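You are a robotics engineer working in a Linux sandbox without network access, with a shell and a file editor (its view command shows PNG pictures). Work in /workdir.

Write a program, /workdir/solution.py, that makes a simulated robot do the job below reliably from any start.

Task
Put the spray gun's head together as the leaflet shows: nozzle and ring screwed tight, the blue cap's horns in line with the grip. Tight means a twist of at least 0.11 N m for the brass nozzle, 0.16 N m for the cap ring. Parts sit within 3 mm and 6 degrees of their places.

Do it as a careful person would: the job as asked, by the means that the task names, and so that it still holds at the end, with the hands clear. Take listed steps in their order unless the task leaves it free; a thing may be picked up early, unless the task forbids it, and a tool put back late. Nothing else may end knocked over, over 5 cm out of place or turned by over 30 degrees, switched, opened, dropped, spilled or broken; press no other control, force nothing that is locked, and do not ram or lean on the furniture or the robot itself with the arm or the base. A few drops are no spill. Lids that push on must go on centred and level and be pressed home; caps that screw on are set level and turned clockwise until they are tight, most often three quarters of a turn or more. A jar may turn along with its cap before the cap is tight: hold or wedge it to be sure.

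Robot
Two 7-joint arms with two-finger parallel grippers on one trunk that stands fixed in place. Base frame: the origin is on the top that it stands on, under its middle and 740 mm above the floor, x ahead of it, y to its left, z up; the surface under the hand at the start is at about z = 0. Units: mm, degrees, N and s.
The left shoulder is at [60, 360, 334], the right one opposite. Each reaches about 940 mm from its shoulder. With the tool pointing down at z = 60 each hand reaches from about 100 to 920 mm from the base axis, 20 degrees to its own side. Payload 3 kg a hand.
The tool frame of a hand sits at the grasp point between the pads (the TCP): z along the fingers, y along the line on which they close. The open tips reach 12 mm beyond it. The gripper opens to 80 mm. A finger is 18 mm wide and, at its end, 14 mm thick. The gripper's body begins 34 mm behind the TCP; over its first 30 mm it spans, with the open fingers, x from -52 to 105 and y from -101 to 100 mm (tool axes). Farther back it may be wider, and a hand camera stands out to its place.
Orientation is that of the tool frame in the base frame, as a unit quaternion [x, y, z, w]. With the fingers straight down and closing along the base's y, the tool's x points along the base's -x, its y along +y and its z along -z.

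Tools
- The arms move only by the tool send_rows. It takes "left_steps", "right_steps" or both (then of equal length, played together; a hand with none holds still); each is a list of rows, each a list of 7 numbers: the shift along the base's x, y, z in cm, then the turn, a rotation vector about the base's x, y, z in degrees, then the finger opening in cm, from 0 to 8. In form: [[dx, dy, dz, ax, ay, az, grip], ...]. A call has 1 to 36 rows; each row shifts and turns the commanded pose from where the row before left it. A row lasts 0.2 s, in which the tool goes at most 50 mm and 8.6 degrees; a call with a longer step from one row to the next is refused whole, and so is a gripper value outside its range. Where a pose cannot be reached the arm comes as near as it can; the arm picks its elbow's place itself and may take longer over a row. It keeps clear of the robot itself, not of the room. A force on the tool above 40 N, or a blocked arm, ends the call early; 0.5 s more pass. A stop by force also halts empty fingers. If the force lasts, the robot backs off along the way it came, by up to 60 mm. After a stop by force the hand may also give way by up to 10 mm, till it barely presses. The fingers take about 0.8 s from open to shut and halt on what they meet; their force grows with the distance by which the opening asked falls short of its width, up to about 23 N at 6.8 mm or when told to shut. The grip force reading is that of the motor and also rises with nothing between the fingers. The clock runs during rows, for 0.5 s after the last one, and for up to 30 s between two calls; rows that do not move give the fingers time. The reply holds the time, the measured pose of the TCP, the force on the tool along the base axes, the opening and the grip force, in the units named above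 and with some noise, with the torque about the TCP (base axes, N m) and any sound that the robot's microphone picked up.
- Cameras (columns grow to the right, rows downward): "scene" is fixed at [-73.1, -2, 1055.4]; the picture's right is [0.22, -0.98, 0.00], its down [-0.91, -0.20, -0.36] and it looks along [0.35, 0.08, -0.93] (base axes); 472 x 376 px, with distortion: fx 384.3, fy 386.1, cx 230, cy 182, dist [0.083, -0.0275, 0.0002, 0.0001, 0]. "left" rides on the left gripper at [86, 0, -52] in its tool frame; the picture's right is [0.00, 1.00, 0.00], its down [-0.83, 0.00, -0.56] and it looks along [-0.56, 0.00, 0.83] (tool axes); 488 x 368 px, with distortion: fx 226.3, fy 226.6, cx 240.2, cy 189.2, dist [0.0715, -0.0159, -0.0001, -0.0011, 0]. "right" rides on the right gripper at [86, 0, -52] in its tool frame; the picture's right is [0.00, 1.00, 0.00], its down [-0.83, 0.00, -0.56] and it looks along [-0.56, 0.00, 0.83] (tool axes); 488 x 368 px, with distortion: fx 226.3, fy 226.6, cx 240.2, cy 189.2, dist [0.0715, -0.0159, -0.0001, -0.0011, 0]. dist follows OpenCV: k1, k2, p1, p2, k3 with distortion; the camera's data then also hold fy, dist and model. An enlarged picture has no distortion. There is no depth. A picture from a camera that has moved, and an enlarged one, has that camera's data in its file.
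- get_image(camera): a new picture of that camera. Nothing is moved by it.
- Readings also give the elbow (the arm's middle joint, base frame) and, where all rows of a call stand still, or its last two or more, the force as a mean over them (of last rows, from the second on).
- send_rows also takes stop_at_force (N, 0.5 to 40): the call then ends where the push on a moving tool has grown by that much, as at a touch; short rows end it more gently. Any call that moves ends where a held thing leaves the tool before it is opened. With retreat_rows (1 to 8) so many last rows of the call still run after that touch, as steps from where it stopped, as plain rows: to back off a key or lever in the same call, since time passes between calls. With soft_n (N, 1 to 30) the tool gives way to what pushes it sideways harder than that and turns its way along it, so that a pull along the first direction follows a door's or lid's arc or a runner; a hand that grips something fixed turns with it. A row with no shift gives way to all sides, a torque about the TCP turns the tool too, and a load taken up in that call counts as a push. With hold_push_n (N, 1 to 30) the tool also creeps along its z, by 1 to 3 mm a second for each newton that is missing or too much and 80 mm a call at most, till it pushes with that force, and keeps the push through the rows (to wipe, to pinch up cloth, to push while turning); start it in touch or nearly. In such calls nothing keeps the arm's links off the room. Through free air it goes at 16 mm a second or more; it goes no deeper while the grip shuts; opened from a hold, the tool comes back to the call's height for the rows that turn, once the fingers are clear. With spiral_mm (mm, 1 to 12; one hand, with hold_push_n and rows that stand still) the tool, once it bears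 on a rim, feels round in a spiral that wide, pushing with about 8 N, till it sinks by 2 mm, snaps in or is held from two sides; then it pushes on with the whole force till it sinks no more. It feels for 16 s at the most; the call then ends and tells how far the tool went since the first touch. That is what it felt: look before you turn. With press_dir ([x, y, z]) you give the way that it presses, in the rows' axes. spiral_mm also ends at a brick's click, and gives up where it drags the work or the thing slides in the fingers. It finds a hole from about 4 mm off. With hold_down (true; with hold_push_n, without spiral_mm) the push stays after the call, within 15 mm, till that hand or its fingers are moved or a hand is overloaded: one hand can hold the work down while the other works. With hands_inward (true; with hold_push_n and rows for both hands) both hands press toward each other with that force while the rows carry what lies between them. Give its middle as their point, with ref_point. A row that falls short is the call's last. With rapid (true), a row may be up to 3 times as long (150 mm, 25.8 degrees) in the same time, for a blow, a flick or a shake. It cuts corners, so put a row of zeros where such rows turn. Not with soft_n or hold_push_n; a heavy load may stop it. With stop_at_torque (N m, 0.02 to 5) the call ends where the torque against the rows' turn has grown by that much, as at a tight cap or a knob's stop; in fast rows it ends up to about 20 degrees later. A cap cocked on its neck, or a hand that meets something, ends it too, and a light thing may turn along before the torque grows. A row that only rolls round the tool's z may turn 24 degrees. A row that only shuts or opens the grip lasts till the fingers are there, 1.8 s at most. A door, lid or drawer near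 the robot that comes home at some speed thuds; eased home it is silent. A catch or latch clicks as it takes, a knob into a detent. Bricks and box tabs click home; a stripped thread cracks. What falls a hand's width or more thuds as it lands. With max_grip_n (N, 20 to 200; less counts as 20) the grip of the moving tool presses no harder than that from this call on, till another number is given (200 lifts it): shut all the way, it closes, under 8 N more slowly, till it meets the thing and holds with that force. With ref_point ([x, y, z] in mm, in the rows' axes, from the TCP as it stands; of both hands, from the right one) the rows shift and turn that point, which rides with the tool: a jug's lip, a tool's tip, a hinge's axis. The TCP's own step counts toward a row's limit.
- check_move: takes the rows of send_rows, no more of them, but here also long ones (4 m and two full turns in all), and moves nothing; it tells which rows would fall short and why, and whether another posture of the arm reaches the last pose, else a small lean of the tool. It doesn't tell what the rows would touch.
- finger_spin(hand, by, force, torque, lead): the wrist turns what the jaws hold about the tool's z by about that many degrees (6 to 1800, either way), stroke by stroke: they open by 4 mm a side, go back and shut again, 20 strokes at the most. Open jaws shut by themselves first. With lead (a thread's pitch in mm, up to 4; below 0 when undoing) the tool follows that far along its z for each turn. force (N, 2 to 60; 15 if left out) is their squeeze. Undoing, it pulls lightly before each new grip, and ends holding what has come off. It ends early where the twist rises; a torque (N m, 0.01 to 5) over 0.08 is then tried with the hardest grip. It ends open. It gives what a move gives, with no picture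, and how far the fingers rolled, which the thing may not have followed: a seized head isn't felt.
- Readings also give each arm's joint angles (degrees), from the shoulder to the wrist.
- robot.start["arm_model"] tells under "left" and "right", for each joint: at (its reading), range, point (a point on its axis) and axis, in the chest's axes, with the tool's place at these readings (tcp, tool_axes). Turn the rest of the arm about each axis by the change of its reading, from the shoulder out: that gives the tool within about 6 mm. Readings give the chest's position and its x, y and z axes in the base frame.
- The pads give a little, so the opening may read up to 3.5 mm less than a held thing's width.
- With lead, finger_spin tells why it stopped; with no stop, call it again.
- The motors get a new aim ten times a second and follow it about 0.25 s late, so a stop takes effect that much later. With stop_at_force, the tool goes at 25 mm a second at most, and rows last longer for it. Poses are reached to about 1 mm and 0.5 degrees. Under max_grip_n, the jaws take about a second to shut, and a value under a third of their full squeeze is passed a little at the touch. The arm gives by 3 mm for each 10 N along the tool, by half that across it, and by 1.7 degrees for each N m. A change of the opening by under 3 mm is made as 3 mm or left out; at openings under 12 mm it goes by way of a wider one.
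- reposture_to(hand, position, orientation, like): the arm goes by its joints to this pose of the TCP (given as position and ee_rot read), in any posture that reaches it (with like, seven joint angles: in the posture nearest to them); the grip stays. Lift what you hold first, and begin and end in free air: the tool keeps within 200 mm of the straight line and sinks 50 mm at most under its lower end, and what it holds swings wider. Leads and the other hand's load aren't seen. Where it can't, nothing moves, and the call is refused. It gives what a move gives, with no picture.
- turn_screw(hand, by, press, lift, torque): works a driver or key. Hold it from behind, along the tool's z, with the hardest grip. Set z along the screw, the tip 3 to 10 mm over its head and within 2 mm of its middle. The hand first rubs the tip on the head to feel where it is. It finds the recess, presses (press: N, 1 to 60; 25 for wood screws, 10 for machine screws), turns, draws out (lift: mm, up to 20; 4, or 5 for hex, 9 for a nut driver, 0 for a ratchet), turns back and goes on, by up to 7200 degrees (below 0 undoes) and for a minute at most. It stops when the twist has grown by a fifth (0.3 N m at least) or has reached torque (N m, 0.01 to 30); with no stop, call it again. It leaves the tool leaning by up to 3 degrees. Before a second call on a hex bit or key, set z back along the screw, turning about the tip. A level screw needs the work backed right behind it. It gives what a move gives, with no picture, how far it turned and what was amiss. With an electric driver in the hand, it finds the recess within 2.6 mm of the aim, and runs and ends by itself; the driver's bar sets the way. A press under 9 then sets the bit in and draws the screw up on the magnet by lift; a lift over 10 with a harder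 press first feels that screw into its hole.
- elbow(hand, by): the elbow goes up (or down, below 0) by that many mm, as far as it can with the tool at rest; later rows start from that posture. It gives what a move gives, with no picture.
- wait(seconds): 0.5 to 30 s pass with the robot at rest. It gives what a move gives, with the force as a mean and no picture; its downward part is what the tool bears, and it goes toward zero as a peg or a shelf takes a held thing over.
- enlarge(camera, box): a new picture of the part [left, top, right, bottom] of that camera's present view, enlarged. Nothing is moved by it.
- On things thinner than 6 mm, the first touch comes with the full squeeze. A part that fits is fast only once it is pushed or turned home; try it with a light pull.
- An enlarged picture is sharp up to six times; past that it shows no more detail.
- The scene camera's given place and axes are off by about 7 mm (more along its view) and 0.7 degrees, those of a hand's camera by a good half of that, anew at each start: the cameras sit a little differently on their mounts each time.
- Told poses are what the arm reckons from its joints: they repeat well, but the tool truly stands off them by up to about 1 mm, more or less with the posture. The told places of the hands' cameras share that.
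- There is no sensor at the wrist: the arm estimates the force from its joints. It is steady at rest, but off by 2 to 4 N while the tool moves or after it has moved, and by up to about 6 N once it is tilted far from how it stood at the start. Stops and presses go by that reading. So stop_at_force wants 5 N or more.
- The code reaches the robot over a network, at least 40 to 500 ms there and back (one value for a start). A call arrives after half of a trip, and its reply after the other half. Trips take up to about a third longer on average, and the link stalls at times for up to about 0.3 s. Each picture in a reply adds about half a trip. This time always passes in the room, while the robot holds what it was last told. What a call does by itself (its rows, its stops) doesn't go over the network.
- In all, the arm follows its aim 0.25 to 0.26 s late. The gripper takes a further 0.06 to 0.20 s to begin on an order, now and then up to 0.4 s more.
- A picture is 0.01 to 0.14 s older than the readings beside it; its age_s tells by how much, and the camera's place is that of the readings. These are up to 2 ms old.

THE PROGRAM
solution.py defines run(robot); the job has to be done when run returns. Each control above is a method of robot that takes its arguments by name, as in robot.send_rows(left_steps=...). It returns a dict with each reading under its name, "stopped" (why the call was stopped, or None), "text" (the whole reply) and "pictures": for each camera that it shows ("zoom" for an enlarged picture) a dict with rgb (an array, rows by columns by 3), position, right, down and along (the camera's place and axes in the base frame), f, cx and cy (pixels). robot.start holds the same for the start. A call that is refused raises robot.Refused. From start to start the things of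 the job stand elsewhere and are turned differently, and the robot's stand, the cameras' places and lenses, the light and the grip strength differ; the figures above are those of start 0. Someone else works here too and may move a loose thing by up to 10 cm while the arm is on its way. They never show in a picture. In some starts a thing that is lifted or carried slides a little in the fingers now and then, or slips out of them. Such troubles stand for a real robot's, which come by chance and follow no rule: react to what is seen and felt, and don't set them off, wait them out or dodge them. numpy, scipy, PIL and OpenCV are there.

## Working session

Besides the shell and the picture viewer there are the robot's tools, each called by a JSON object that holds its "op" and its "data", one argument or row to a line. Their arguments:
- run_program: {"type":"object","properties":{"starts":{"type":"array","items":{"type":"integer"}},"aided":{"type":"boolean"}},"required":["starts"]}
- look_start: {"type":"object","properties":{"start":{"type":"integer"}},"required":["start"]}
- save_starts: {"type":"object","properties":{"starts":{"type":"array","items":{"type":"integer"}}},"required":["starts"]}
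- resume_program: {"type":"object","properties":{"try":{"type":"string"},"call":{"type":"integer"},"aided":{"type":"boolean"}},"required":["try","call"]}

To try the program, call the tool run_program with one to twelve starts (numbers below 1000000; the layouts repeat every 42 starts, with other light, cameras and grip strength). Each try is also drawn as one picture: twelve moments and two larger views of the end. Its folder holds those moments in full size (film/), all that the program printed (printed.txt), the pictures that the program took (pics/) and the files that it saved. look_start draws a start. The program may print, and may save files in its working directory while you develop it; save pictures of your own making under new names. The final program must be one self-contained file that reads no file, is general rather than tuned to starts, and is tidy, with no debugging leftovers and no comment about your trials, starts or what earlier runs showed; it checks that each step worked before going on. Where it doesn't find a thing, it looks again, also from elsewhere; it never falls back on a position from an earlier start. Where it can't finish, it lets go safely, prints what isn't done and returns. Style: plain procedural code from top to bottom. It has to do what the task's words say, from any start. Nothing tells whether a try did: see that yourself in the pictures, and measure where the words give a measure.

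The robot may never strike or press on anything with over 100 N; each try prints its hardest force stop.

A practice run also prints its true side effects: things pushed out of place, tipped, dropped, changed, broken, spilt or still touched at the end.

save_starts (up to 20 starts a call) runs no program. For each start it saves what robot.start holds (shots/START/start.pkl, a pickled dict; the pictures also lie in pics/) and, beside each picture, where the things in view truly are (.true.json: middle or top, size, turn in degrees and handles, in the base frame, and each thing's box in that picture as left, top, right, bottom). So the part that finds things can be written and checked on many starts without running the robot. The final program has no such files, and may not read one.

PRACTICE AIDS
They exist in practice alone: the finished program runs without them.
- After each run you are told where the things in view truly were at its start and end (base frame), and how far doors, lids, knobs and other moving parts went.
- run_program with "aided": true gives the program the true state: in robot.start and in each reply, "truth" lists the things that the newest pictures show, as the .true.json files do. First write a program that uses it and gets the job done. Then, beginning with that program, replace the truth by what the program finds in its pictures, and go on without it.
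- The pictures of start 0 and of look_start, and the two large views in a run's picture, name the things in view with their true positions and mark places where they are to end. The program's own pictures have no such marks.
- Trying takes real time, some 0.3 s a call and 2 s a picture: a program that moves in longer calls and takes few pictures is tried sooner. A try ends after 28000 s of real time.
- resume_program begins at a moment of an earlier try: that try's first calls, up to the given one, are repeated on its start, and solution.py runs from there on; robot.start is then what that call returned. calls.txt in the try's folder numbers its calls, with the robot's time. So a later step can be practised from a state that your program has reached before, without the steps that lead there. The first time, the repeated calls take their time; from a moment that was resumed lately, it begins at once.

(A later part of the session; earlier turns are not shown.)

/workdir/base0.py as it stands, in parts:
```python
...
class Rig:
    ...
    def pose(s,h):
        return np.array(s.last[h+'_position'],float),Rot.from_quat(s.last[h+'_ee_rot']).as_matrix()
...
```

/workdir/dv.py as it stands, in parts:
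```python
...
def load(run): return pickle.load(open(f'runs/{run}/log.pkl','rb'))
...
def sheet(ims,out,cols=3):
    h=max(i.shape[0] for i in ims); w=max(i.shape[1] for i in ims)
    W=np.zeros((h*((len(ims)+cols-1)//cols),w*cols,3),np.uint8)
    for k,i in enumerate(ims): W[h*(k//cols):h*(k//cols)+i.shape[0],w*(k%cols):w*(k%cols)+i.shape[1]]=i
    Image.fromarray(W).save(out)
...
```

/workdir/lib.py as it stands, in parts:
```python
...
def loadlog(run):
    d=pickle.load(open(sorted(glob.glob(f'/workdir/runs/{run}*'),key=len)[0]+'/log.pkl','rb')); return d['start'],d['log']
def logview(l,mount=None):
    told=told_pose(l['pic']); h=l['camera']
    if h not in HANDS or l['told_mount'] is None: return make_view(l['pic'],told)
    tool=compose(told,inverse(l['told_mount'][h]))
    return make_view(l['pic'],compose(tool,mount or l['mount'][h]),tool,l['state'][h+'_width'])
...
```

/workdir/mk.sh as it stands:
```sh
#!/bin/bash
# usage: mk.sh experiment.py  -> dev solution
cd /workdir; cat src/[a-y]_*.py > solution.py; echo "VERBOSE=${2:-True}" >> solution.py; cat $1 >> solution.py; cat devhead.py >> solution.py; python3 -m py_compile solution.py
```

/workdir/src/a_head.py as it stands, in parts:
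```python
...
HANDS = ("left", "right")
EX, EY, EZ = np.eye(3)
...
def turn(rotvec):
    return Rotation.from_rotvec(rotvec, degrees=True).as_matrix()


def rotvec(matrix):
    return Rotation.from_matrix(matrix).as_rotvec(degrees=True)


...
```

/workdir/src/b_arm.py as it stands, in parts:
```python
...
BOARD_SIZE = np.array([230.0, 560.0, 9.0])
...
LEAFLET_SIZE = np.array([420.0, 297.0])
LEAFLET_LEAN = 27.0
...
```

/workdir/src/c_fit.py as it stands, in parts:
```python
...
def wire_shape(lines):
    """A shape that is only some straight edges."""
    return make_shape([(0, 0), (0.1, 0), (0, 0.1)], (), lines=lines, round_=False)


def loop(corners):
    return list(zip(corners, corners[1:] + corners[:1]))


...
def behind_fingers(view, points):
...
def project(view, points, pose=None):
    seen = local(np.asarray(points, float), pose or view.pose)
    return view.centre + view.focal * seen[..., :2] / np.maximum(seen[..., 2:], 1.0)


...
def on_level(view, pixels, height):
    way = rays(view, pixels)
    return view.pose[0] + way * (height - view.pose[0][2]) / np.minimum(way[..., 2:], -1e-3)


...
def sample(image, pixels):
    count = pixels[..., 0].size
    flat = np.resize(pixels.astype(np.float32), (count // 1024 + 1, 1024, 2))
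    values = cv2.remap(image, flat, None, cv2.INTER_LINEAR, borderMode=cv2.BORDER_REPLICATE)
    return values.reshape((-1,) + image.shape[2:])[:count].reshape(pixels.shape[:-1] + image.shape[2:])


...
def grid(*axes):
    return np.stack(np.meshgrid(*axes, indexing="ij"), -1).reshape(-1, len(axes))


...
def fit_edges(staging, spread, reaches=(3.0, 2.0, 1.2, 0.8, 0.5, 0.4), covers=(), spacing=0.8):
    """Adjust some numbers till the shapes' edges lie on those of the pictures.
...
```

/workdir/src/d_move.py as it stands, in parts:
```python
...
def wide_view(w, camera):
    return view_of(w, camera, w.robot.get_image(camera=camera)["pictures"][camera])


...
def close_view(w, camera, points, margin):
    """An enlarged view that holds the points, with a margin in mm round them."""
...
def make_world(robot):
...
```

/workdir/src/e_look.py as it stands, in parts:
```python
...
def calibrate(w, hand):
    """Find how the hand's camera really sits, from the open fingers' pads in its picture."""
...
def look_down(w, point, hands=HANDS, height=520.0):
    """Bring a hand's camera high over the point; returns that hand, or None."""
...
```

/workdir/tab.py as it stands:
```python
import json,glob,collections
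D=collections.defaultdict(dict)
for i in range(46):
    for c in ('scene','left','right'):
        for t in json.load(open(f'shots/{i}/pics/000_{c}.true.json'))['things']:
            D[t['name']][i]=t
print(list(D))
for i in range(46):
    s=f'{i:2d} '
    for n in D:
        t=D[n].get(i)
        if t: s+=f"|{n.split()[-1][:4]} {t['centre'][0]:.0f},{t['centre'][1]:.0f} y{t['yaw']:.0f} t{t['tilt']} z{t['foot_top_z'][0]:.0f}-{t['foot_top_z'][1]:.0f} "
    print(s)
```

```bash
cd /workdir && for d in runs/019*; do echo $d; grep -E "^(True|False)" $d/dbg.txt; done; python3 tab.py; ls shots | head -50; cat dv.py mont.py
```

```text
runs/019_start1
True [-0.1  0.1  0.2] [ 88.1   0.6 -50. ]
True [0.1 0.2 0.3] [ 90.9   2.3 -58.8]
runs/019_start18
True [-0.1 -0.   0.2] [ 79.   -4.5 -36.6]
True [0.1 0.  0.1] [ 84.4   2.7 -49.6]
runs/019_start2
True [-0.   0.1 -0.1] [ 90.8  -0.7 -57.5]
True [ 0.  -0.1 -0.2] [ 90.8   2.  -51.8]
runs/019_start21
True [0.1 0.1 0.2] [ 86.1   2.2 -45. ]
True [0.  0.2 0.3] [ 86.4  -0.7 -48. ]
runs/019_start24
True [-0.2  0.   0.3] [ 80.5  -1.9 -47.3]
True [-0.1 -0.  -0.1] [ 86.5   4.3 -53.1]
runs/019_start30
True [0.1 0.1 0.3] [ 80.5   3.9 -43.5]
True [-0.   0.1  0.3] [ 89.8   0.1 -53.5]
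runs/019_start31
True [-0.1  0.1  0.1] [ 85.2   2.6 -49.4]
True [0.1 0.1 0. ] [ 85.5   2.1 -41.6]
runs/019_start33
True [0.  0.2 0.5] [ 84.3  -0.2 -49.3]
True [-0.1 -0.2 -0.2] [ 88.2  -3.2 -55.2]
runs/019_start35
True [ 0.  -0.2 -0.2] [ 88.4   3.  -49.1]
True [ 0.1 -0.1 -0.2] [ 87.1  -0.7 -55.1]
runs/019_start39
True [ 0.  -0.2 -0.2] [ 82.3   0.5 -43.9]
True [-0.1 -0.2 -0. ] [ 86.9   2.2 -51.9]
runs/019_start41
True [ 0.  -0.2 -0.3] [ 88.1   0.4 -49.4]
True [-0.  -0.1 -0.2] [ 92.2  -3.6 -53.4]
runs/019_start7
True [-0.1 -0.1 -0.4] [ 86.4  -4.6 -54. ]
True [-0.   0.1  0.2] [ 89.9   2.3 -59.7]
['nozzle seal', 'air baffle', 'air cap', 'brass nozzle', 'cap ring', 'spray gun leaflet', 'spray gun', 'spray gun work board']
 0 |seal 126,202 y111 t0 z0-9 |baff 347,354 y-132 t0 z9-18 |cap 349,-98 y-94 t0 z9-45 |nozz 257,-148 y-125 t90 z9-28 |ring 121,-20 y41 t0 z0-21 |leaf 537,7 y-94 t0 z0-265 
 1 |seal 162,167 y-140 t0 z0-9 |baff 227,272 y-13 t0 z9-18 |cap 360,-210 y84 t0 z9-45 |nozz 204,-85 y95 t85 z0-21 |ring 394,-293 y-145 t17 z-3-35 |leaf 588,-115 y-91 t0 z0-265 |gun 310,13 y-90 t0 z9-176 
 2 |baff 276,334 y-31 t32 z-3-28 |cap 150,-254 y-1 t0 z0-36 |nozz 316,-118 y134 t90 z9-28 |ring 348,-259 y174 t0 z0-21 |leaf 537,93 y-93 t0 z0-265 
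 3 |baff 340,246 y-116 t0 z9-18 |cap 152,-29 y26 t23 z-2-48 |nozz 240,-252 y55 t90 z0-19 |ring 292,-244 y93 t15 z0-33 |leaf 529,87 y-87 t0 z0-265 |gun 260,63 y-90 t0 z9-176 |boar 280,50 y-90 t0 z0-9 
 4 |seal 202,281 y-33 t0 z0-9 |baff 212,57 y-158 t35 z-3-28 |cap 306,-129 y154 t0 z9-45 |nozz 187,-138 y-133 t90 z-4-23 |ring 404,43 y152 t0 z9-30 |leaf 569,40 y-93 t0 z0-265 |gun 310,113 y-90 t0 z9-176 
 5 |seal 253,224 y139 t0 z9-18 |baff 371,278 y126 t0 z9-18 |cap 196,25 y30 t0 z0-36 |nozz 413,-215 y-18 t90 z9-28 |ring 225,-171 y-48 t0 z9-30 |leaf 598,20 y-94 t0 z0-265 
 6 |seal 130,151 y45 t0 z9-18 |baff 232,285 y-129 t27 z-3-26 |cap 362,75 y-17 t19 z-1-46 |nozz 321,-102 y-16 t90 z9-28 |ring 209,-188 y121 t0 z9-30 |leaf 502,2 y-89 t0 z0-265 
 7 |seal 252,217 y-79 t0 z9-18 |baff 289,297 y-144 t0 z0-9 |cap 303,-318 y170 t96 z-8-36 |nozz 231,-99 y4 t90 z9-28 |ring 456,76 y37 t17 z-2-36 |leaf 613,-56 y-93 t0 z0-265 |gun 310,13 y-90 t0 z9-176 |boar 330,0 y-90 t0 z0-9 
 8 |seal 162,140 y-144 t0 z0-9 |baff 427,127 y-72 t0 z9-18 |cap 216,-222 y98 t0 z9-45 |nozz 314,-178 y-45 t90 z9-28 |ring 398,-253 y-43 t0 z9-30 |leaf 567,51 y-88 t0 z0-265 
 9 |seal 235,168 y-86 t0 z9-18 |baff 420,254 y-97 t0 z9-18 |cap 316,-308 y-142 t0 z0-36 |nozz 268,-224 y14 t90 z9-28 |ring 404,-90 y-151 t0 z9-30 |leaf 576,-69 y-92 t0 z0-265 |gun 310,13 y-90 t0 z9-176 
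10 |seal 155,150 y9 t0 z0-9 |baff 420,25 y-42 t0 z9-18 |cap 196,-56 y-37 t17 z-2-46 |nozz 309,-186 y-77 t90 z9-28 |ring 303,-259 y99 t0 z9-30 |leaf 604,-65 y-90 t0 z0-265 |gun 310,13 y-90 t0 z9-176 |boar 330,0 y-90 t0 z0-9 
11 |seal 177,175 y-100 t0 z9-18 |baff 217,237 y-29 t25 z-2-24 |cap 293,-215 y88 t0 z9-45 |nozz 343,-347 y138 t90 z0-19 |ring 217,-303 y95 t0 z9-30 |leaf 536,3 y-96 t0 z0-265 |gun 260,-37 y-90 t0 z9-176 
12 |baff 382,276 y174 t0 z9-18 |cap 202,67 y86 t24 z0-46 |ring 216,-75 y45 t0 z9-30 |leaf 575,-58 y-88 t0 z0-265 |gun 310,13 y-90 t0 z9-176 |boar 330,0 y-90 t0 z0-9 
13 |seal 253,175 y-4 t0 z9-18 |baff 363,308 y-99 t0 z0-9 |cap 403,-135 y61 t0 z9-45 |nozz 218,-50 y-123 t90 z9-28 |ring 263,-292 y20 t16 z-1-35 |leaf 602,12 y-93 t0 z0-265 
14 |baff 227,151 y-20 t0 z9-18 |cap 230,-256 y73 t0 z9-45 |nozz 358,-311 y135 t90 z9-28 |ring 410,-50 y-121 t0 z9-30 |leaf 573,-110 y-94 t0 z0-265 |gun 310,-87 y-90 t0 z9-176 
15 |seal 232,176 y-45 t0 z9-18 |baff 223,248 y-150 t0 z9-18 |cap 225,-41 y-77 t0 z9-45 |nozz 330,-207 y136 t90 z9-28 |ring 271,-307 y-1 t0 z0-21 |leaf 588,-35 y-83 t0 z0-265 |gun 310,13 y-90 t0 z9-176 
16 |seal 85,193 y112 t0 z0-9 |baff 375,406 y-29 t0 z0-9 |cap 259,-130 y152 t0 z9-45 |nozz 219,175 y-19 t90 z9-28 |ring 302,-62 y-161 t0 z9-30 |leaf 617,164 y-92 t0 z0-265 |gun 310,113 y-90 t0 z9-176 |boar 330,100 y-90 t0 z0-9 
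17 |seal 174,192 y-175 t0 z9-18 |baff 279,216 y-112 t0 z9-18 |cap 330,-165 y-20 t0 z9-45 |nozz 235,-161 y-151 t90 z9-28 |ring 148,-43 y-14 t14 z-1-33 |leaf 532,-53 y-87 t0 z0-265 
18 |seal 219,158 y-177 t0 z9-18 |baff 234,268 y-107 t0 z9-18 |cap 481,123 y77 t96 z-8-36 |nozz 400,101 y166 t90 z9-28 |ring 257,-265 y13 t0 z9-30 |leaf 610,-43 y-87 t0 z0-265 |gun 310,13 y-90 t0 z9-176 |boar 330,0 y-90 t0 z0-9 
19 |seal 139,44 y74 t0 z0-9 |baff 419,3 y94 t0 z9-18 |cap 417,55 y109 t0 z9-45 |nozz 167,31 y-176 t90 z-3-22 |ring 334,-349 y90 t13 z0-31 |leaf 600,-98 y-86 t0 z0-265 
20 |seal 171,152 y144 t0 z0-9 |baff 228,235 y-110 t0 z9-18 |cap 225,-184 y-54 t0 z9-45 |nozz 224,-271 y-160 t90 z9-28 |ring 302,-298 y-157 t14 z-1-33 |leaf 571,50 y-88 t0 z0-265 |gun 310,13 y-90 t0 z9-176 |boar 330,0 y-90 t0 z0-9 
21 |seal 209,330 y-164 t45 z-1-21 |baff 286,393 y7 t0 z9-18 |cap 196,-100 y-84 t0 z0-36 |nozz 199,-32 y127 t90 z0-19 |ring 379,-15 y-143 t0 z9-30 |leaf 595,161 y-86 t0 z0-265 |gun 310,163 y-90 t0 z9-176 |boar 330,150 y-90 t0 z0-9 
22 |seal 141,135 y-104 t0 z0-9 |baff 448,137 y-87 t34 z0-26 |cap 414,-103 y-110 t0 z9-45 |nozz 212,-51 y-89 t90 z9-28 |ring 403,-242 y77 t0 z9-30 |leaf 604,4 y-83 t0 z0-265 |gun 310,13 y-90 t0 z9-176 
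23 |seal 229,202 y-112 t0 z9-18 |baff 254,286 y-66 t25 z-2-24 |cap 397,-310 y-99 t0 z0-36 |nozz 206,57 y19 t90 z0-19 |ring 418,92 y-81 t0 z9-30 |leaf 620,41 y-92 t0 z0-265 
24 |seal 157,-198 y91 t35 z0-18 |baff 221,-64 y-117 t26 z-2-25 |cap 364,-541 y34 t0 z9-45 |nozz 346,-309 y-155 t90 z9-28 |ring 282,-642 y18 t16 z-1-34 |leaf 561,-347 y-89 t0 z0-265 |gun 260,-337 y-90 t0 z9-176 |boar 280,-350 y-90 t0 z0-9 
25 |baff 209,266 y-27 t26 z-2-25 |cap 335,-176 y99 t0 z9-45 |ring 418,-55 y-165 t0 z9-30 |leaf 570,-29 y-89 t0 z0-265 |gun 310,13 y-90 t0 z9-176 |boar 330,0 y-90 t0 z0-9 
26 |seal 226,265 y-84 t0 z9-18 |baff 376,312 y37 t0 z9-18 |cap 371,-80 y-144 t0 z9-45 |nozz 157,-193 y142 t87 z-1-22 |ring 169,-40 y-21 t0 z9-30 |leaf 546,6 y-93 t0 z0-265 |gun 260,63 y-90 t0 z9-176 
27 |seal 284,287 y-95 t0 z9-18 |baff 418,262 y117 t0 z9-18 |cap 197,118 y104 t17 z-1-45 |nozz 196,187 y-44 t90 z0-19 |ring 283,-156 y36 t0 z9-30 |leaf 580,51 y-93 t0 z0-265 |gun 310,113 y-90 t0 z9-176 |boar 330,100 y-90 t0 z0-9 
28 |seal 195,143 y-70 t0 z0-9 |baff 351,324 y113 t0 z9-18 |cap 405,135 y33 t0 z9-45 |nozz 203,16 y172 t90 z0-19 |ring 399,-235 y160 t23 z-2-39 |leaf 580,23 y-87 t0 z0-265 |gun 310,63 y-90 t0 z9-176 |boar 330,50 y-90 t0 z0-9 
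29 |seal 75,189 y-156 t0 z0-9 |baff 258,231 y0 t0 z9-18 |cap 383,171 y-51 t0 z9-45 |nozz 164,-209 y-113 t90 z9-28 |ring 292,-153 y61 t0 z9-30 |leaf 539,95 y-86 t0 z0-265 |gun 260,63 y-90 t0 z9-176 |boar 280,50 y-90 t0 z0-9 
30 |seal 191,217 y-21 t180 z0-9 |baff 442,241 y-155 t0 z9-18 |cap 262,-237 y-150 t0 z9-45 |nozz 202,-274 y-15 t90 z-4-23 |ring 331,-285 y-167 t22 z-1-38 |leaf 606,-51 y-91 t0 z0-265 |gun 310,13 y-90 t0 z9-176 |boar 330,0 y-90 t0 z0-9 
31 |seal 159,213 y27 t43 z-2-21 |baff 155,77 y-36 t21 z-2-22 |cap 257,-208 y-25 t0 z9-45 |nozz 198,-148 y35 t90 z9-28 |ring 219,-274 y116 t0 z9-30 |leaf 531,-11 y-85 t0 z0-265 |gun 260,13 y-90 t0 z9-176 
32 |baff 209,165 y141 t25 z-3-25 |cap 384,-134 y175 t0 z9-45 |nozz 333,-93 y24 t90 z9-28 |ring 202,14 y-134 t16 z-2-35 |leaf 588,39 y-95 t0 z0-265 
33 |seal 206,198 y-90 t90 z-4-22 |baff 301,374 y48 t0 z9-18 |cap 255,-53 y97 t0 z9-45 |nozz 233,16 y-115 t90 z9-28 |ring 221,-157 y-128 t0 z9-30 |leaf 607,47 y-87 t0 z0-265 |gun 310,113 y-90 t0 z9-176 
34 |seal 219,201 y129 t0 z9-18 |baff 320,371 y167 t0 z9-18 |cap 327,-66 y-74 t0 z9-45 |nozz 260,-43 y-119 t90 z9-28 |ring 198,-82 y-175 t14 z0-32 |leaf 608,95 y-95 t0 z0-265 |gun 310,113 y-90 t0 z9-176 
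35 |seal 136,156 y-4 t0 z0-9 |baff 453,103 y31 t23 z-2-23 |cap 211,-281 y58 t24 z-2-48 |nozz 409,-300 y69 t90 z0-19 |ring 351,-274 y-23 t0 z9-30 |leaf 607,16 y-92 t0 z0-265 |gun 310,13 y-90 t0 z9-176 
36 |seal 223,198 y-132 t0 z9-18 |baff 376,188 y-54 t0 z9-18 |cap 383,-254 y12 t0 z9-45 |nozz 288,-283 y-2 t90 z9-28 |ring 220,-270 y177 t19 z-3-37 |leaf 593,-77 y-88 t0 z0-265 |gun 310,13 y-90 t0 z9-176 |boar 330,0 y-90 t0 z0-9 
37 |seal 121,138 y-75 t0 z0-9 |baff 224,-104 y165 t0 z9-18 |cap 198,19 y118 t18 z-2-46 |nozz 251,-205 y-25 t90 z9-28 |ring 453,30 y81 t19 z-1-36 |leaf 598,-109 y-88 t0 z0-265 |gun 310,-37 y-90 t0 z9-176 
38 |seal 133,157 y-129 t0 z0-9 |baff 253,358 y-3 t0 z0-9 |cap 397,-148 y-77 t0 z9-45 |nozz 230,-49 y45 t90 z9-28 |ring 219,-197 y47 t0 z9-30 |leaf 567,-14 y-89 t0 z0-265 |gun 310,63 y-90 t0 z9-176 |boar 330,50 y-90 t0 z0-9 
39 |baff 373,36 y-161 t0 z9-18 |cap 225,-254 y-35 t0 z9-45 |nozz 182,-144 y144 t90 z9-28 |ring 366,-266 y-45 t0 z9-30 |leaf 557,-103 y-94 t0 z0-265 |gun 260,13 y-90 t0 z9-176 
40 |seal 178,204 y-92 t0 z0-9 |baff 410,10 y-136 t0 z9-18 |cap 417,-95 y-38 t0 z9-45 |nozz 198,-72 y124 t90 z0-19 |ring 222,-169 y-3 t0 z9-30 |leaf 592,45 y-82 t0 z0-265 |gun 310,63 y-90 t0 z9-176 
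41 |seal 27,161 y-86 t0 z0-9 |baff 305,114 y167 t0 z9-18 |cap 318,-250 y-136 t0 z9-45 |nozz 299,-104 y-165 t90 z9-28 |ring 109,-74 y-65 t21 z-2-38 |leaf 486,-134 y-91 t0 z0-265 |gun 210,13 y-90 t0 z9-176 
42 |seal 126,202 y111 t0 z0-9 |baff 347,354 y-132 t0 z9-18 |cap 349,-98 y-94 t0 z9-45 |nozz 257,-148 y-125 t90 z9-28 |ring 121,-20 y41 t0 z0-21 |leaf 537,7 y-94 t0 z0-265 
43 |seal 162,167 y-140 t0 z0-9 |baff 227,272 y-13 t0 z9-18 |cap 360,-210 y84 t0 z9-45 |nozz 204,-85 y95 t85 z0-21 |ring 394,-292 y-145 t17 z-3-35 |leaf 588,-115 y-91 t0 z0-265 
44 |seal 126,217 y-78 t0 z0-9 |baff 276,334 y-31 t32 z-3-28 |cap 150,-254 y-1 t0 z0-36 |nozz 316,-118 y134 t90 z9-28 |ring 348,-259 y174 t0 z0-21 |leaf 537,93 y-93 t0 z0-265 
45 |seal 153,203 y72 t0 z0-9 |baff 340,246 y-116 t0 z9-18 |cap 152,-29 y26 t23 z-2-48 |nozz 240,-252 y55 t90 z0-19 |ring 292,-244 y93 t15 z0-33 |leaf 529,87 y-87 t0 z0-265 
0
1
10
11
12
13
14
15
16
17
18
19
2
20
21
22
23
24
25
26
27
28
29
3
30
31
32
33
34
35
36
37
38
39
4
40
41
42
43
44
45
5
6
7
8
9
import pickle, numpy as np, cv2
from PIL import Image
def load(run): return pickle.load(open(f'runs/{run}/log.pkl','rb'))
def proj(pic,P):
    d=np.asarray(P,float)-pic['position']; z=d@pic['along']; x=d@pic['right']/z; y=d@pic['down']/z
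    k=1
    if 'dist' in pic: r2=x*x+y*y; k=1+pic['dist'][0]*r2+pic['dist'][1]*r2*r2
    return np.stack([pic['cx']+pic['f']*x*k,pic['cy']+pic.get('fy',pic['f'])*y*k],-1)
def grid(im,pic,o,a,b,ra,rb,step,s=1):
    for i in np.arange(ra[0],ra[1]+1,step):
        p=proj(pic,[o+a*i+b*t for t in np.linspace(rb[0],rb[1],20)])*s
        cv2.polylines(im,[np.int32(p*16)],False,(255,0,0) if i==0 else (0,160,255),1,cv2.LINE_AA,4)
    for j in np.arange(rb[0],rb[1]+1,step):
        p=proj(pic,[o+a*t+b*j for t in np.linspace(ra[0],ra[1],20)])*s
        cv2.polylines(im,[np.int32(p*16)],False,(255,0,0) if j==0 else (0,160,255),1,cv2.LINE_AA,4)
def sheet(ims,out,cols=3):
    h=max(i.shape[0] for i in ims); w=max(i.shape[1] for i in ims)
    W=np.zeros((h*((len(ims)+cols-1)//cols),w*cols,3),np.uint8)
    for k,i in enumerate(ims): W[h*(k//cols):h*(k//cols)+i.shape[0],w*(k%cols):w*(k%cols)+i.shape[1]]=i
    Image.fromarray(W).save(out)
def ray(pic,uv):
    x=(uv[0]-pic['cx'])/pic['f']; y=(uv[1]-pic['cy'])/pic.get('fy',pic['f'])
    if 'dist' in pic:
        x0,y0=x,y
        for _ in range(10):
            r2=x*x+y*y;k=1+pic['dist'][0]*r2+pic['dist'][1]*r2*r2; x,y=x0/k,y0/k
    return pic['along']+x*pic['right']+y*pic['down']
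def onplane(pic,uv,ax,val):
    d=ray(pic,uv); return (pic['position']+d*(val-pic['position'][ax])/d[ax]).round(1)
def line(im,pic,a,b,c=(255,0,255),s=1):
    P=np.linspace(a,b,12)
    if ((P-pic['position'])@pic['along']).min()<5: return
    p=(proj(pic,P)+.5)*s-.5
    if abs(p).max()<1e4: cv2.polylines(im,[np.int32(p*16)],False,c,1,cv2.LINE_AA,4)
def box(im,pic,lo,hi,c=(255,0,255),s=1):
    import itertools
    V=list(itertools.product(*zip(lo,hi)))
    for a in V:
        for b in V:
            if a<b and sum(x!=y for x,y in zip(a,b))==1: line(im,pic,np.array(a,float),np.array(b,float),c,s)
def circ(im,pic,c0,ax,r,c=(0,255,0),s=1):
    ax=np.array(ax,float);ax/=np.linalg.norm(ax); u=np.cross(ax,[.3,.5,.8]);u/=np.linalg.norm(u);v=np.cross(ax,u)
    t=np.linspace(0,2*np.pi,48); P=np.array(c0)+r*(np.outer(np.cos(t),u)+np.outer(np.sin(t),v))
    if ((P-pic['position'])@pic['along']).min()<5: return
    p=(proj(pic,P)+.5)*s-.5
    if abs(p).max()<1e4: cv2.polylines(im,[np.int32(p*16)],False,c,1,cv2.LINE_AA,4)
def tri(obs):
    A=np.zeros((3,3));b=np.zeros(3)
    for pic,uv in obs:
        d=ray(pic,uv);d/=np.linalg.norm(d);M=np.eye(3)-np.outer(d,d);A+=M;b+=M@pic['position']
    return np.linalg.solve(A,b).round(1)
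import sys
from PIL import Image
def mont(files,out,cols=3,scale=1):
    ims=[Image.open(f).convert('RGB') for f in files]
    w=max(i.width for i in ims);h=max(i.height for i in ims)
    w=int(w*scale);h=int(h*scale)
    rows=(len(ims)+cols-1)//cols
    W=Image.new('RGB',(w*cols,h*rows))
    for k,i in enumerate(ims):
        W.paste(i.resize((int(i.width*scale),int(i.height*scale)),Image.LANCZOS),(w*(k%cols),h*(k//cols)))
    W.save(out)
if __name__=='__main__':
    mont(sys.argv[4:],sys.argv[1],int(sys.argv[2]),float(sys.argv[3]))
```

```bash
cd /workdir && cat > v1.py <<'E'
from lib import *
ims=[]
for s in (1,2,7,18,21,24,30,31,33,35,39,41):
    st,log=loadlog(f'019_start{s}')
    l=[l for l in log if l['tag']=='first'][0]; v=logview(l); ims.append(v.rgb); print(s,l['camera'],v.pose[0],v.pose[1][:,2],v.pose[1][:,0])
sheet(ims,'pics/s1.png',4)
E
python3 v1.py
```

```text
1 right [268.82 -91.76 559.08] [ 0.04  0.   -1.  ] [0.01 1.   0.  ]
2 right [268.17 -88.78 560.42] [ 0.04  0.   -1.  ] [-0.  1.  0.]
7 right [267.79 -90.86 559.81] [ 0.05  0.   -1.  ] [0.01 1.   0.  ]
18 right [270.15 -90.4  559.  ] [ 0.04 -0.   -1.  ] [-0.  1. -0.]
21 right [269.58 -90.76 559.86] [ 0.04  0.   -1.  ] [0.01 1.   0.  ]
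24 left [267.05 -90.17 558.96] [ 0.04 -0.   -1.  ] [ 0.  1. -0.]
30 right [267.11 -90.64 559.56] [ 0.04  0.   -1.  ] [0. 1. 0.]
31 left [267.57 -90.93 559.97] [ 0.04 -0.   -1.  ] [ 0.  1. -0.]
33 right [267.9  -89.7  559.66] [ 0.04 -0.01 -1.  ] [-0.01  1.   -0.01]
35 left [268.24 -88.68 559.45] [ 0.04 -0.   -1.  ] [-0.  1. -0.]
39 left [268.73 -87.6  559.63] [ 0.04 -0.   -1.  ] [-0.01  1.   -0.  ]
41 right [266.64 -89.75 559.48] [ 0.04 -0.   -1.  ] [-0.  1. -0.]
```

View /workdir/pics/s1.png

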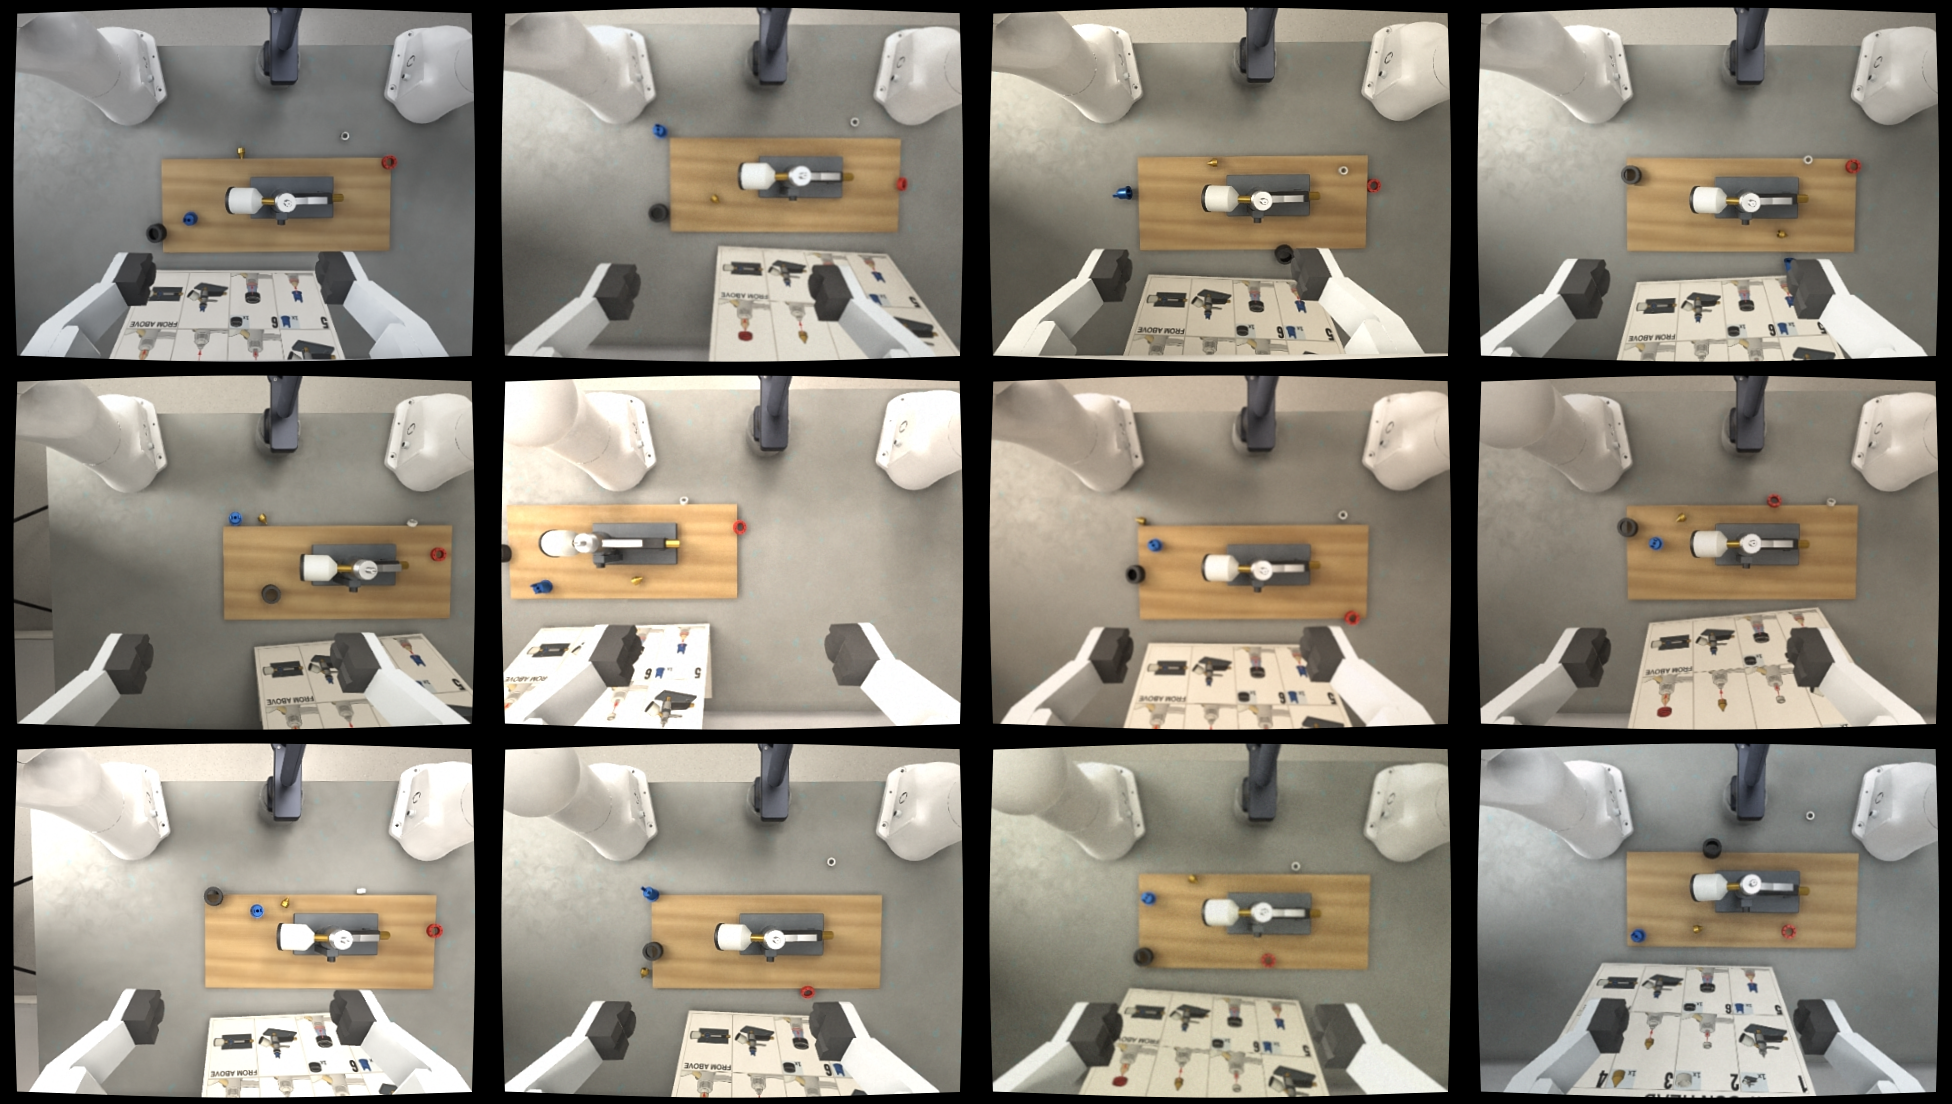

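```bash
cd /workdir && cat shots/7/pics/*scene*.true.json | python3 -c "
import json,sys
d=json.load(sys.stdin)
for t in (d if isinstance(d,list) else d.get('things',d)): print(t)
" | cut -c1-420; ls shots/7/pics; cat tab.py; python3 - <<'E'
from lib import *
for r in ('018_start0','018_start3'):
    st,log=loadlog(r); print([(l['tag'],l['camera'],l['pic']['rgb'].shape,round(l['pic']['f'])) for l in log])
E
```

```text
{'name': 'nozzle seal', 'centre': [252.0, 217.0, 14.0], 'size': [19.0, 18.0, 9.0], 'yaw': -79.0, 'tilt': 0, 'foot_top_z': [9.0, 18.0], 'box': [142, 190, 151, 199]}
{'name': 'air baffle', 'centre': [289.0, 297.0, 5.0], 'size': [33.0, 31.0, 9.0], 'yaw': -144.0, 'tilt': 0, 'foot_top_z': [0.0, 9.0], 'box': [102, 174, 118, 189]}
{'name': 'air cap', 'centre': [303.0, -318.0, 14.0], 'size': [33.0, 31.0, 36.0], 'yaw': 170.0, 'tilt': 96, 'foot_top_z': [-8.0, 36.0], 'box': [375, 147, 397, 162]}
{'name': 'brass nozzle', 'centre': [231.0, -99.0, 18.0], 'size': [20.0, 19.0, 24.0], 'yaw': 4.0, 'tilt': 90, 'foot_top_z': [9.0, 28.0], 'box': [285, 189, 297, 198]}
{'name': 'cap ring', 'centre': [456.0, 76.0, 17.0], 'size': [45.0, 43.0, 21.0], 'yaw': 37.0, 'tilt': 17, 'foot_top_z': [-2.0, 36.0], 'box': [194, 91, 214, 111]}
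{'name': 'spray gun leaflet', 'centre': [613.0, -56.0, 133.0], 'size': [420.0, 193.0, 265.0], 'yaw': -93.0, 'tilt': 0, 'foot_top_z': [0.0, 265.0], 'box': [152, -15, 363, 76]}
{'name': 'spray gun', 'centre': [310.0, 13.0, 93.0], 'size': [267.0, 100.0, 167.0], 'yaw': -90.0, 'tilt': 0, 'foot_top_z': [9.0, 176.0], 'box': [174, 128, 303, 189]}
{'name': 'spray gun work board', 'centre': [330.0, 0.0, 5.0], 'size': [560.0, 230.0, 9.0], 'yaw': -90.0, 'tilt': 0, 'foot_top_z': [0.0, 9.0], 'box': [115, 94, 374, 215]}
000_left.json
000_left.png
000_left.true.json
000_right.json
000_right.png
000_right.true.json
000_scene.json
000_scene.png
000_scene.true.json
import json,glob,collections
D=collections.defaultdict(dict)
for i in range(46):
    for c in ('scene','left','right'):
        for t in json.load(open(f'shots/{i}/pics/000_{c}.true.json'))['things']:
            D[t['name']][i]=t
print(list(D))
for i in range(46):
    s=f'{i:2d} '
    for n in D:
        t=D[n].get(i)
        if t: s+=f"|{n.split()[-1][:4]} {t['centre'][0]:.0f},{t['centre'][1]:.0f} y{t['yaw']:.0f} t{t['tilt']} z{t['foot_top_z'][0]:.0f}-{t['foot_top_z'][1]:.0f} "
    print(s)
[('', 'left', (368, 488, 3), 226), ('', 'right', (368, 488, 3), 226), ('pad', 'left', (372, 488, 3), 649), ('pad', 'left', (372, 488, 3), 650), ('pad', 'right', (372, 488, 3), 655), ('pad', 'right', (372, 488, 3), 654), ('shut', 'left', (372, 488, 3), 707), ('shut', 'right', (372, 488, 3), 711)]
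[('', 'left', (368, 488, 3), 226), ('', 'right', (368, 488, 3), 226), ('pad', 'left', (372, 488, 3), 654), ('pad', 'left', (372, 488, 3), 655), ('pad', 'right', (372, 488, 3), 650), ('pad', 'right', (372, 488, 3), 654), ('shut', 'left', (372, 488, 3), 711), ('shut', 'right', (372, 488, 3), 711)]
```

```bash
cd /workdir && cat >> src/e_look.py <<'E'


def planar(pose, x, y, yaw):
    return pose[0] + [x, y, 0], turn(EZ * yaw) @ pose[1]


def warmth(rgb):
    rgb = rgb.astype(np.float32)
    return (rgb[..., 0] - rgb[..., 2]) / (rgb[..., 0] + rgb[..., 2] + 20)


def largest_patch(mask):
    """The pixels (column, row) of the mask's largest patch."""
    count, labels, stats, _ = cv2.connectedComponentsWithStats(cv2.morphologyEx(np.uint8(mask), cv2.MORPH_OPEN, np.ones((3, 3))))
    return np.argwhere(labels == 1 + stats[1:, -1].argmax())[:, ::-1] if count > 1 else np.zeros((0, 2))


def wood_in(view):
    warm = cv2.GaussianBlur(warmth(view.rgb), (0, 0), 1)
    return warm > np.median(warm) + 0.14


def find_board(view):
    """The pose of the wooden board, as far as it shows, and whether all of it does."""
    points = on_level(view, largest_patch(wood_in(view)), BOARD_SIZE[2])
    if len(points) < 1500:
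        return None, False
    middle, size, yaw = cv2.minAreaRect(np.float32(points[:, :2]))
    yaw = (yaw + 90 * (size[0] > size[1]) + 90) % 180 - 90
    rough = np.array([*middle, BOARD_SIZE[2] / 2]), turn(EZ * yaw)
    rim = wire_shape(loop([BOARD_SIZE * [x, y, 1] / 2 for x, y in ((1, 1), (1, -1), (-1, -1), (-1, 1))]))
    numbers, shares = fit_edges(lambda x: [(view, view.pose, rim, planar(rough, *x))], [15, 15, 3], (16, 10, 6, 5), spacing=6)
    return planar(rough, *numbers), shares[0] > 0.4 and np.abs(sorted(size) - BOARD_SIZE[:2]).max() < 45


def leaflet_pose(x, y, yaw):
    return np.array([x, y, 0.0]), turn(EZ * yaw) @ turn(EY * LEAFLET_LEAN)


def find_leaflet(view, board):
    """The pose of the leaflet behind the board, from where its pale face begins; or None."""
    half, height = LEAFLET_SIZE[0] / 2, LEAFLET_SIZE[1]
    rim = np.array([(0, y, 0) for y in np.linspace(-half + 10, half - 10, 20)]
                   + [(0, side * half, z) for side in (1, -1) for z in np.linspace(10, height / 2, 10)])
    inward = np.array([EZ] * 20 + [-EY] * 10 + [EY] * 10)
    light = cv2.GaussianBlur(np.log(view.rgb.astype(np.float32) + 10), (0, 0), 0.8)
    blocked = behind_fingers(view, on_level(view, grid(range(view.size[1]), range(view.size[0]))[:, ::-1], 0))
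    usable = cv2.erode(np.float32(~blocked.reshape(view.size[::-1]) & view.rgb.any(2)), np.ones((7, 7)))
    best = np.array([board[0][0] + 220, board[0][1], 0])
    for reach, step, depth in (((130, 420, 30), (5, 10, 3), 7), ((8, 14, 3), (1, 2, 0.5), 3)):
        trials = best + grid(*map(span, reach, step))
        rotations = turn(trials[:, 2:] * EZ) @ turn(EY * LEAFLET_LEAN)
        within, beyond = (project(view, (trials * [1, 1, 0])[:, None] + (rim + side * depth * inward) @ rotations.transpose(0, 2, 1))
                          for side in (1, -1))
        rise = (sample(light, within) - sample(light, beyond)).min(-1)
        scores = (np.clip(rise / 0.25, -1, 1) * sample(usable, within) * sample(usable, beyond)).mean(1)
        best = trials[scores.argmax()]
    print('leaf', best, scores.max())
    return leaflet_pose(*best) if scores.max() > 0.3 else None
E
cat > tr.py <<'E'
import json
def truth0(s):
    D={}
    for c in ('scene','left','right'):
        for k in (s%42,s%42+42):
            try:
                for t in json.load(open(f'/workdir/shots/{k}/pics/000_{c}.true.json'))['things']: D[t['name']]=t
            except FileNotFoundError: pass
    return D
E
cat > v1.py <<'E'
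from lib import *
from tr import truth0
ims=[]
for s in (1,2,7,18,21,24,30,31,33,35,39,41):
    st,log=loadlog(f'019_start{s}')
    l=[l for l in log if l['tag']=='first'][0]; v=logview(l); T=truth0(s); T.update({t['name']:t for t in l['truth']})
    t=time.time(); b,ok=find_board(v); t1=time.time(); lf=find_leaflet(v,b); t2=time.time()
    g=np.array(T['spray gun']['centre']); L=T['spray gun leaflet']; a=L['yaw']+90
    print(s,ok,'board err',b[0][:2]-g[:2]-[20,-13],rotvec(b[1])[2].round(2),'leaf',lf and lf[0]-(np.array(L['centre'])*[1,1,0]-turn(EZ*a)@EX*96),lf and (np.degrees(np.arctan2(-lf[1][0,1],lf[1][1,1]))-a).round(1),round(t1-t,2),round(t2-t1,2))
E
python3 v1.py
```

```text
leaf [ 493.22 -119.83   -0.5 ] 0.525
1 True board err [ 0.22 -3.83] -0.07 leaf [ 1.21 -6.51  0.  ] 0.5 0.05 1.39
leaf [440.13  97.65  -2.5 ] 0.9269537
2 True board err [-1.87 -0.35] -0.16 leaf [-1.   -0.37  0.  ] 0.5 0.04 0.77
leaf [514.74 -53.85  -2.  ] 0.675
7 True board err [-2.26 -1.85] -0.1 leaf [-2.39 -2.87  0.  ] 1.0 0.03 1.14
leaf [512.88 -51.74   3.  ] 0.675
18 True board err [-1.12 -3.74] -0.1 leaf [-1.26 -3.72  0.  ] 0.0 0.03 0.68
leaf [501.31 154.06   4.5 ] 0.71382314
21 True board err [-0.69 -1.94] -0.2 leaf [ 2.08 -0.24  0.  ] 0.5 0.02 0.88
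leaf [ 462.31 -349.62    1.5 ] 0.6188485
24 True board err [-2.69  8.38] 0.03 leaf [-2.71 -0.94  0.  ] 0.5 0.03 1.09
leaf [505.85 -52.73  -0.5 ] 0.675
30 True board err [-3.15 -0.73] -0.14 leaf [-4.17 -3.41  0.  ] 0.5 0.03 1.04
leaf [433.84 -20.96   5.5 ] 0.82412225
31 True board err [-1.16 -2.96] -0.07 leaf [-1.53 -1.6   0.  ] 0.5 0.05 0.98
leaf [509.7  40.    3. ] 0.6
33 True board err [-2.3 -0. ] -0.07 leaf [-1.43 -1.98  0.  ] 0.0 0.03 0.94
leaf [509.7   17.88  -2.5 ] 0.6
35 True board err [-1.3  -0.12] -0.09 leaf [-1.36 -1.47  0.  ] -0.5 0.03 0.92
leaf [459.86 -96.51  -4.  ] 0.6735682
39 True board err [-1.14 -0.51] 0.01 leaf [-1.38 -0.21  0.  ] 0.0 0.07 1.0
leaf [ 388.63 -135.1    -1.  ] 0.95319974
41 True board err [-1.37 -1.1 ] -0.16 leaf [-1.38 -2.77  0.  ] 0.0 0.03 0.88
```

```bash
cd /workdir && sed -i "/print('leaf'/d" src/e_look.py && cat > e8.py <<'E'
def job(robot):
    w=make_world(robot); robot.w=w
    robot.tag='pad'
    for h in HANDS: calibrate(w,h)
    point=np.array([310,0,0.])
    for k in range(3):
        h=look_down(w,point,height=540); robot.tag='wide'; v=wide_view(w,h)
        b,ok=find_board(v); c=b[0]*[1,1,0]+[30,0,0]
        if ok and np.linalg.norm((c-point)*[2,1,1])<120: break
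        point=c
    w.board=b; w.leaflet=find_leaflet(v,b); T=dict(robot.truth); c=b[0]
    robot.tag='tile'
    for dx,dy in grid([-130,90],[-200,200]): close_view(w,h,c+[dx,dy,0],185); T.update(robot.truth)
    robot.tag='gun'; close_view(w,h,c+[-20,10,100],120)
    robot.tag='head'; close_view(w,h,c+[-20,-4,150],30)
    for n,t in T.items():
        if 'spray' not in n: robot.tag=n; close_view(w,h,np.array(t['centre'])+np.random.uniform(-4,4,3),36)
E
./mk.sh e8.py False
```

```text
(no output)
```

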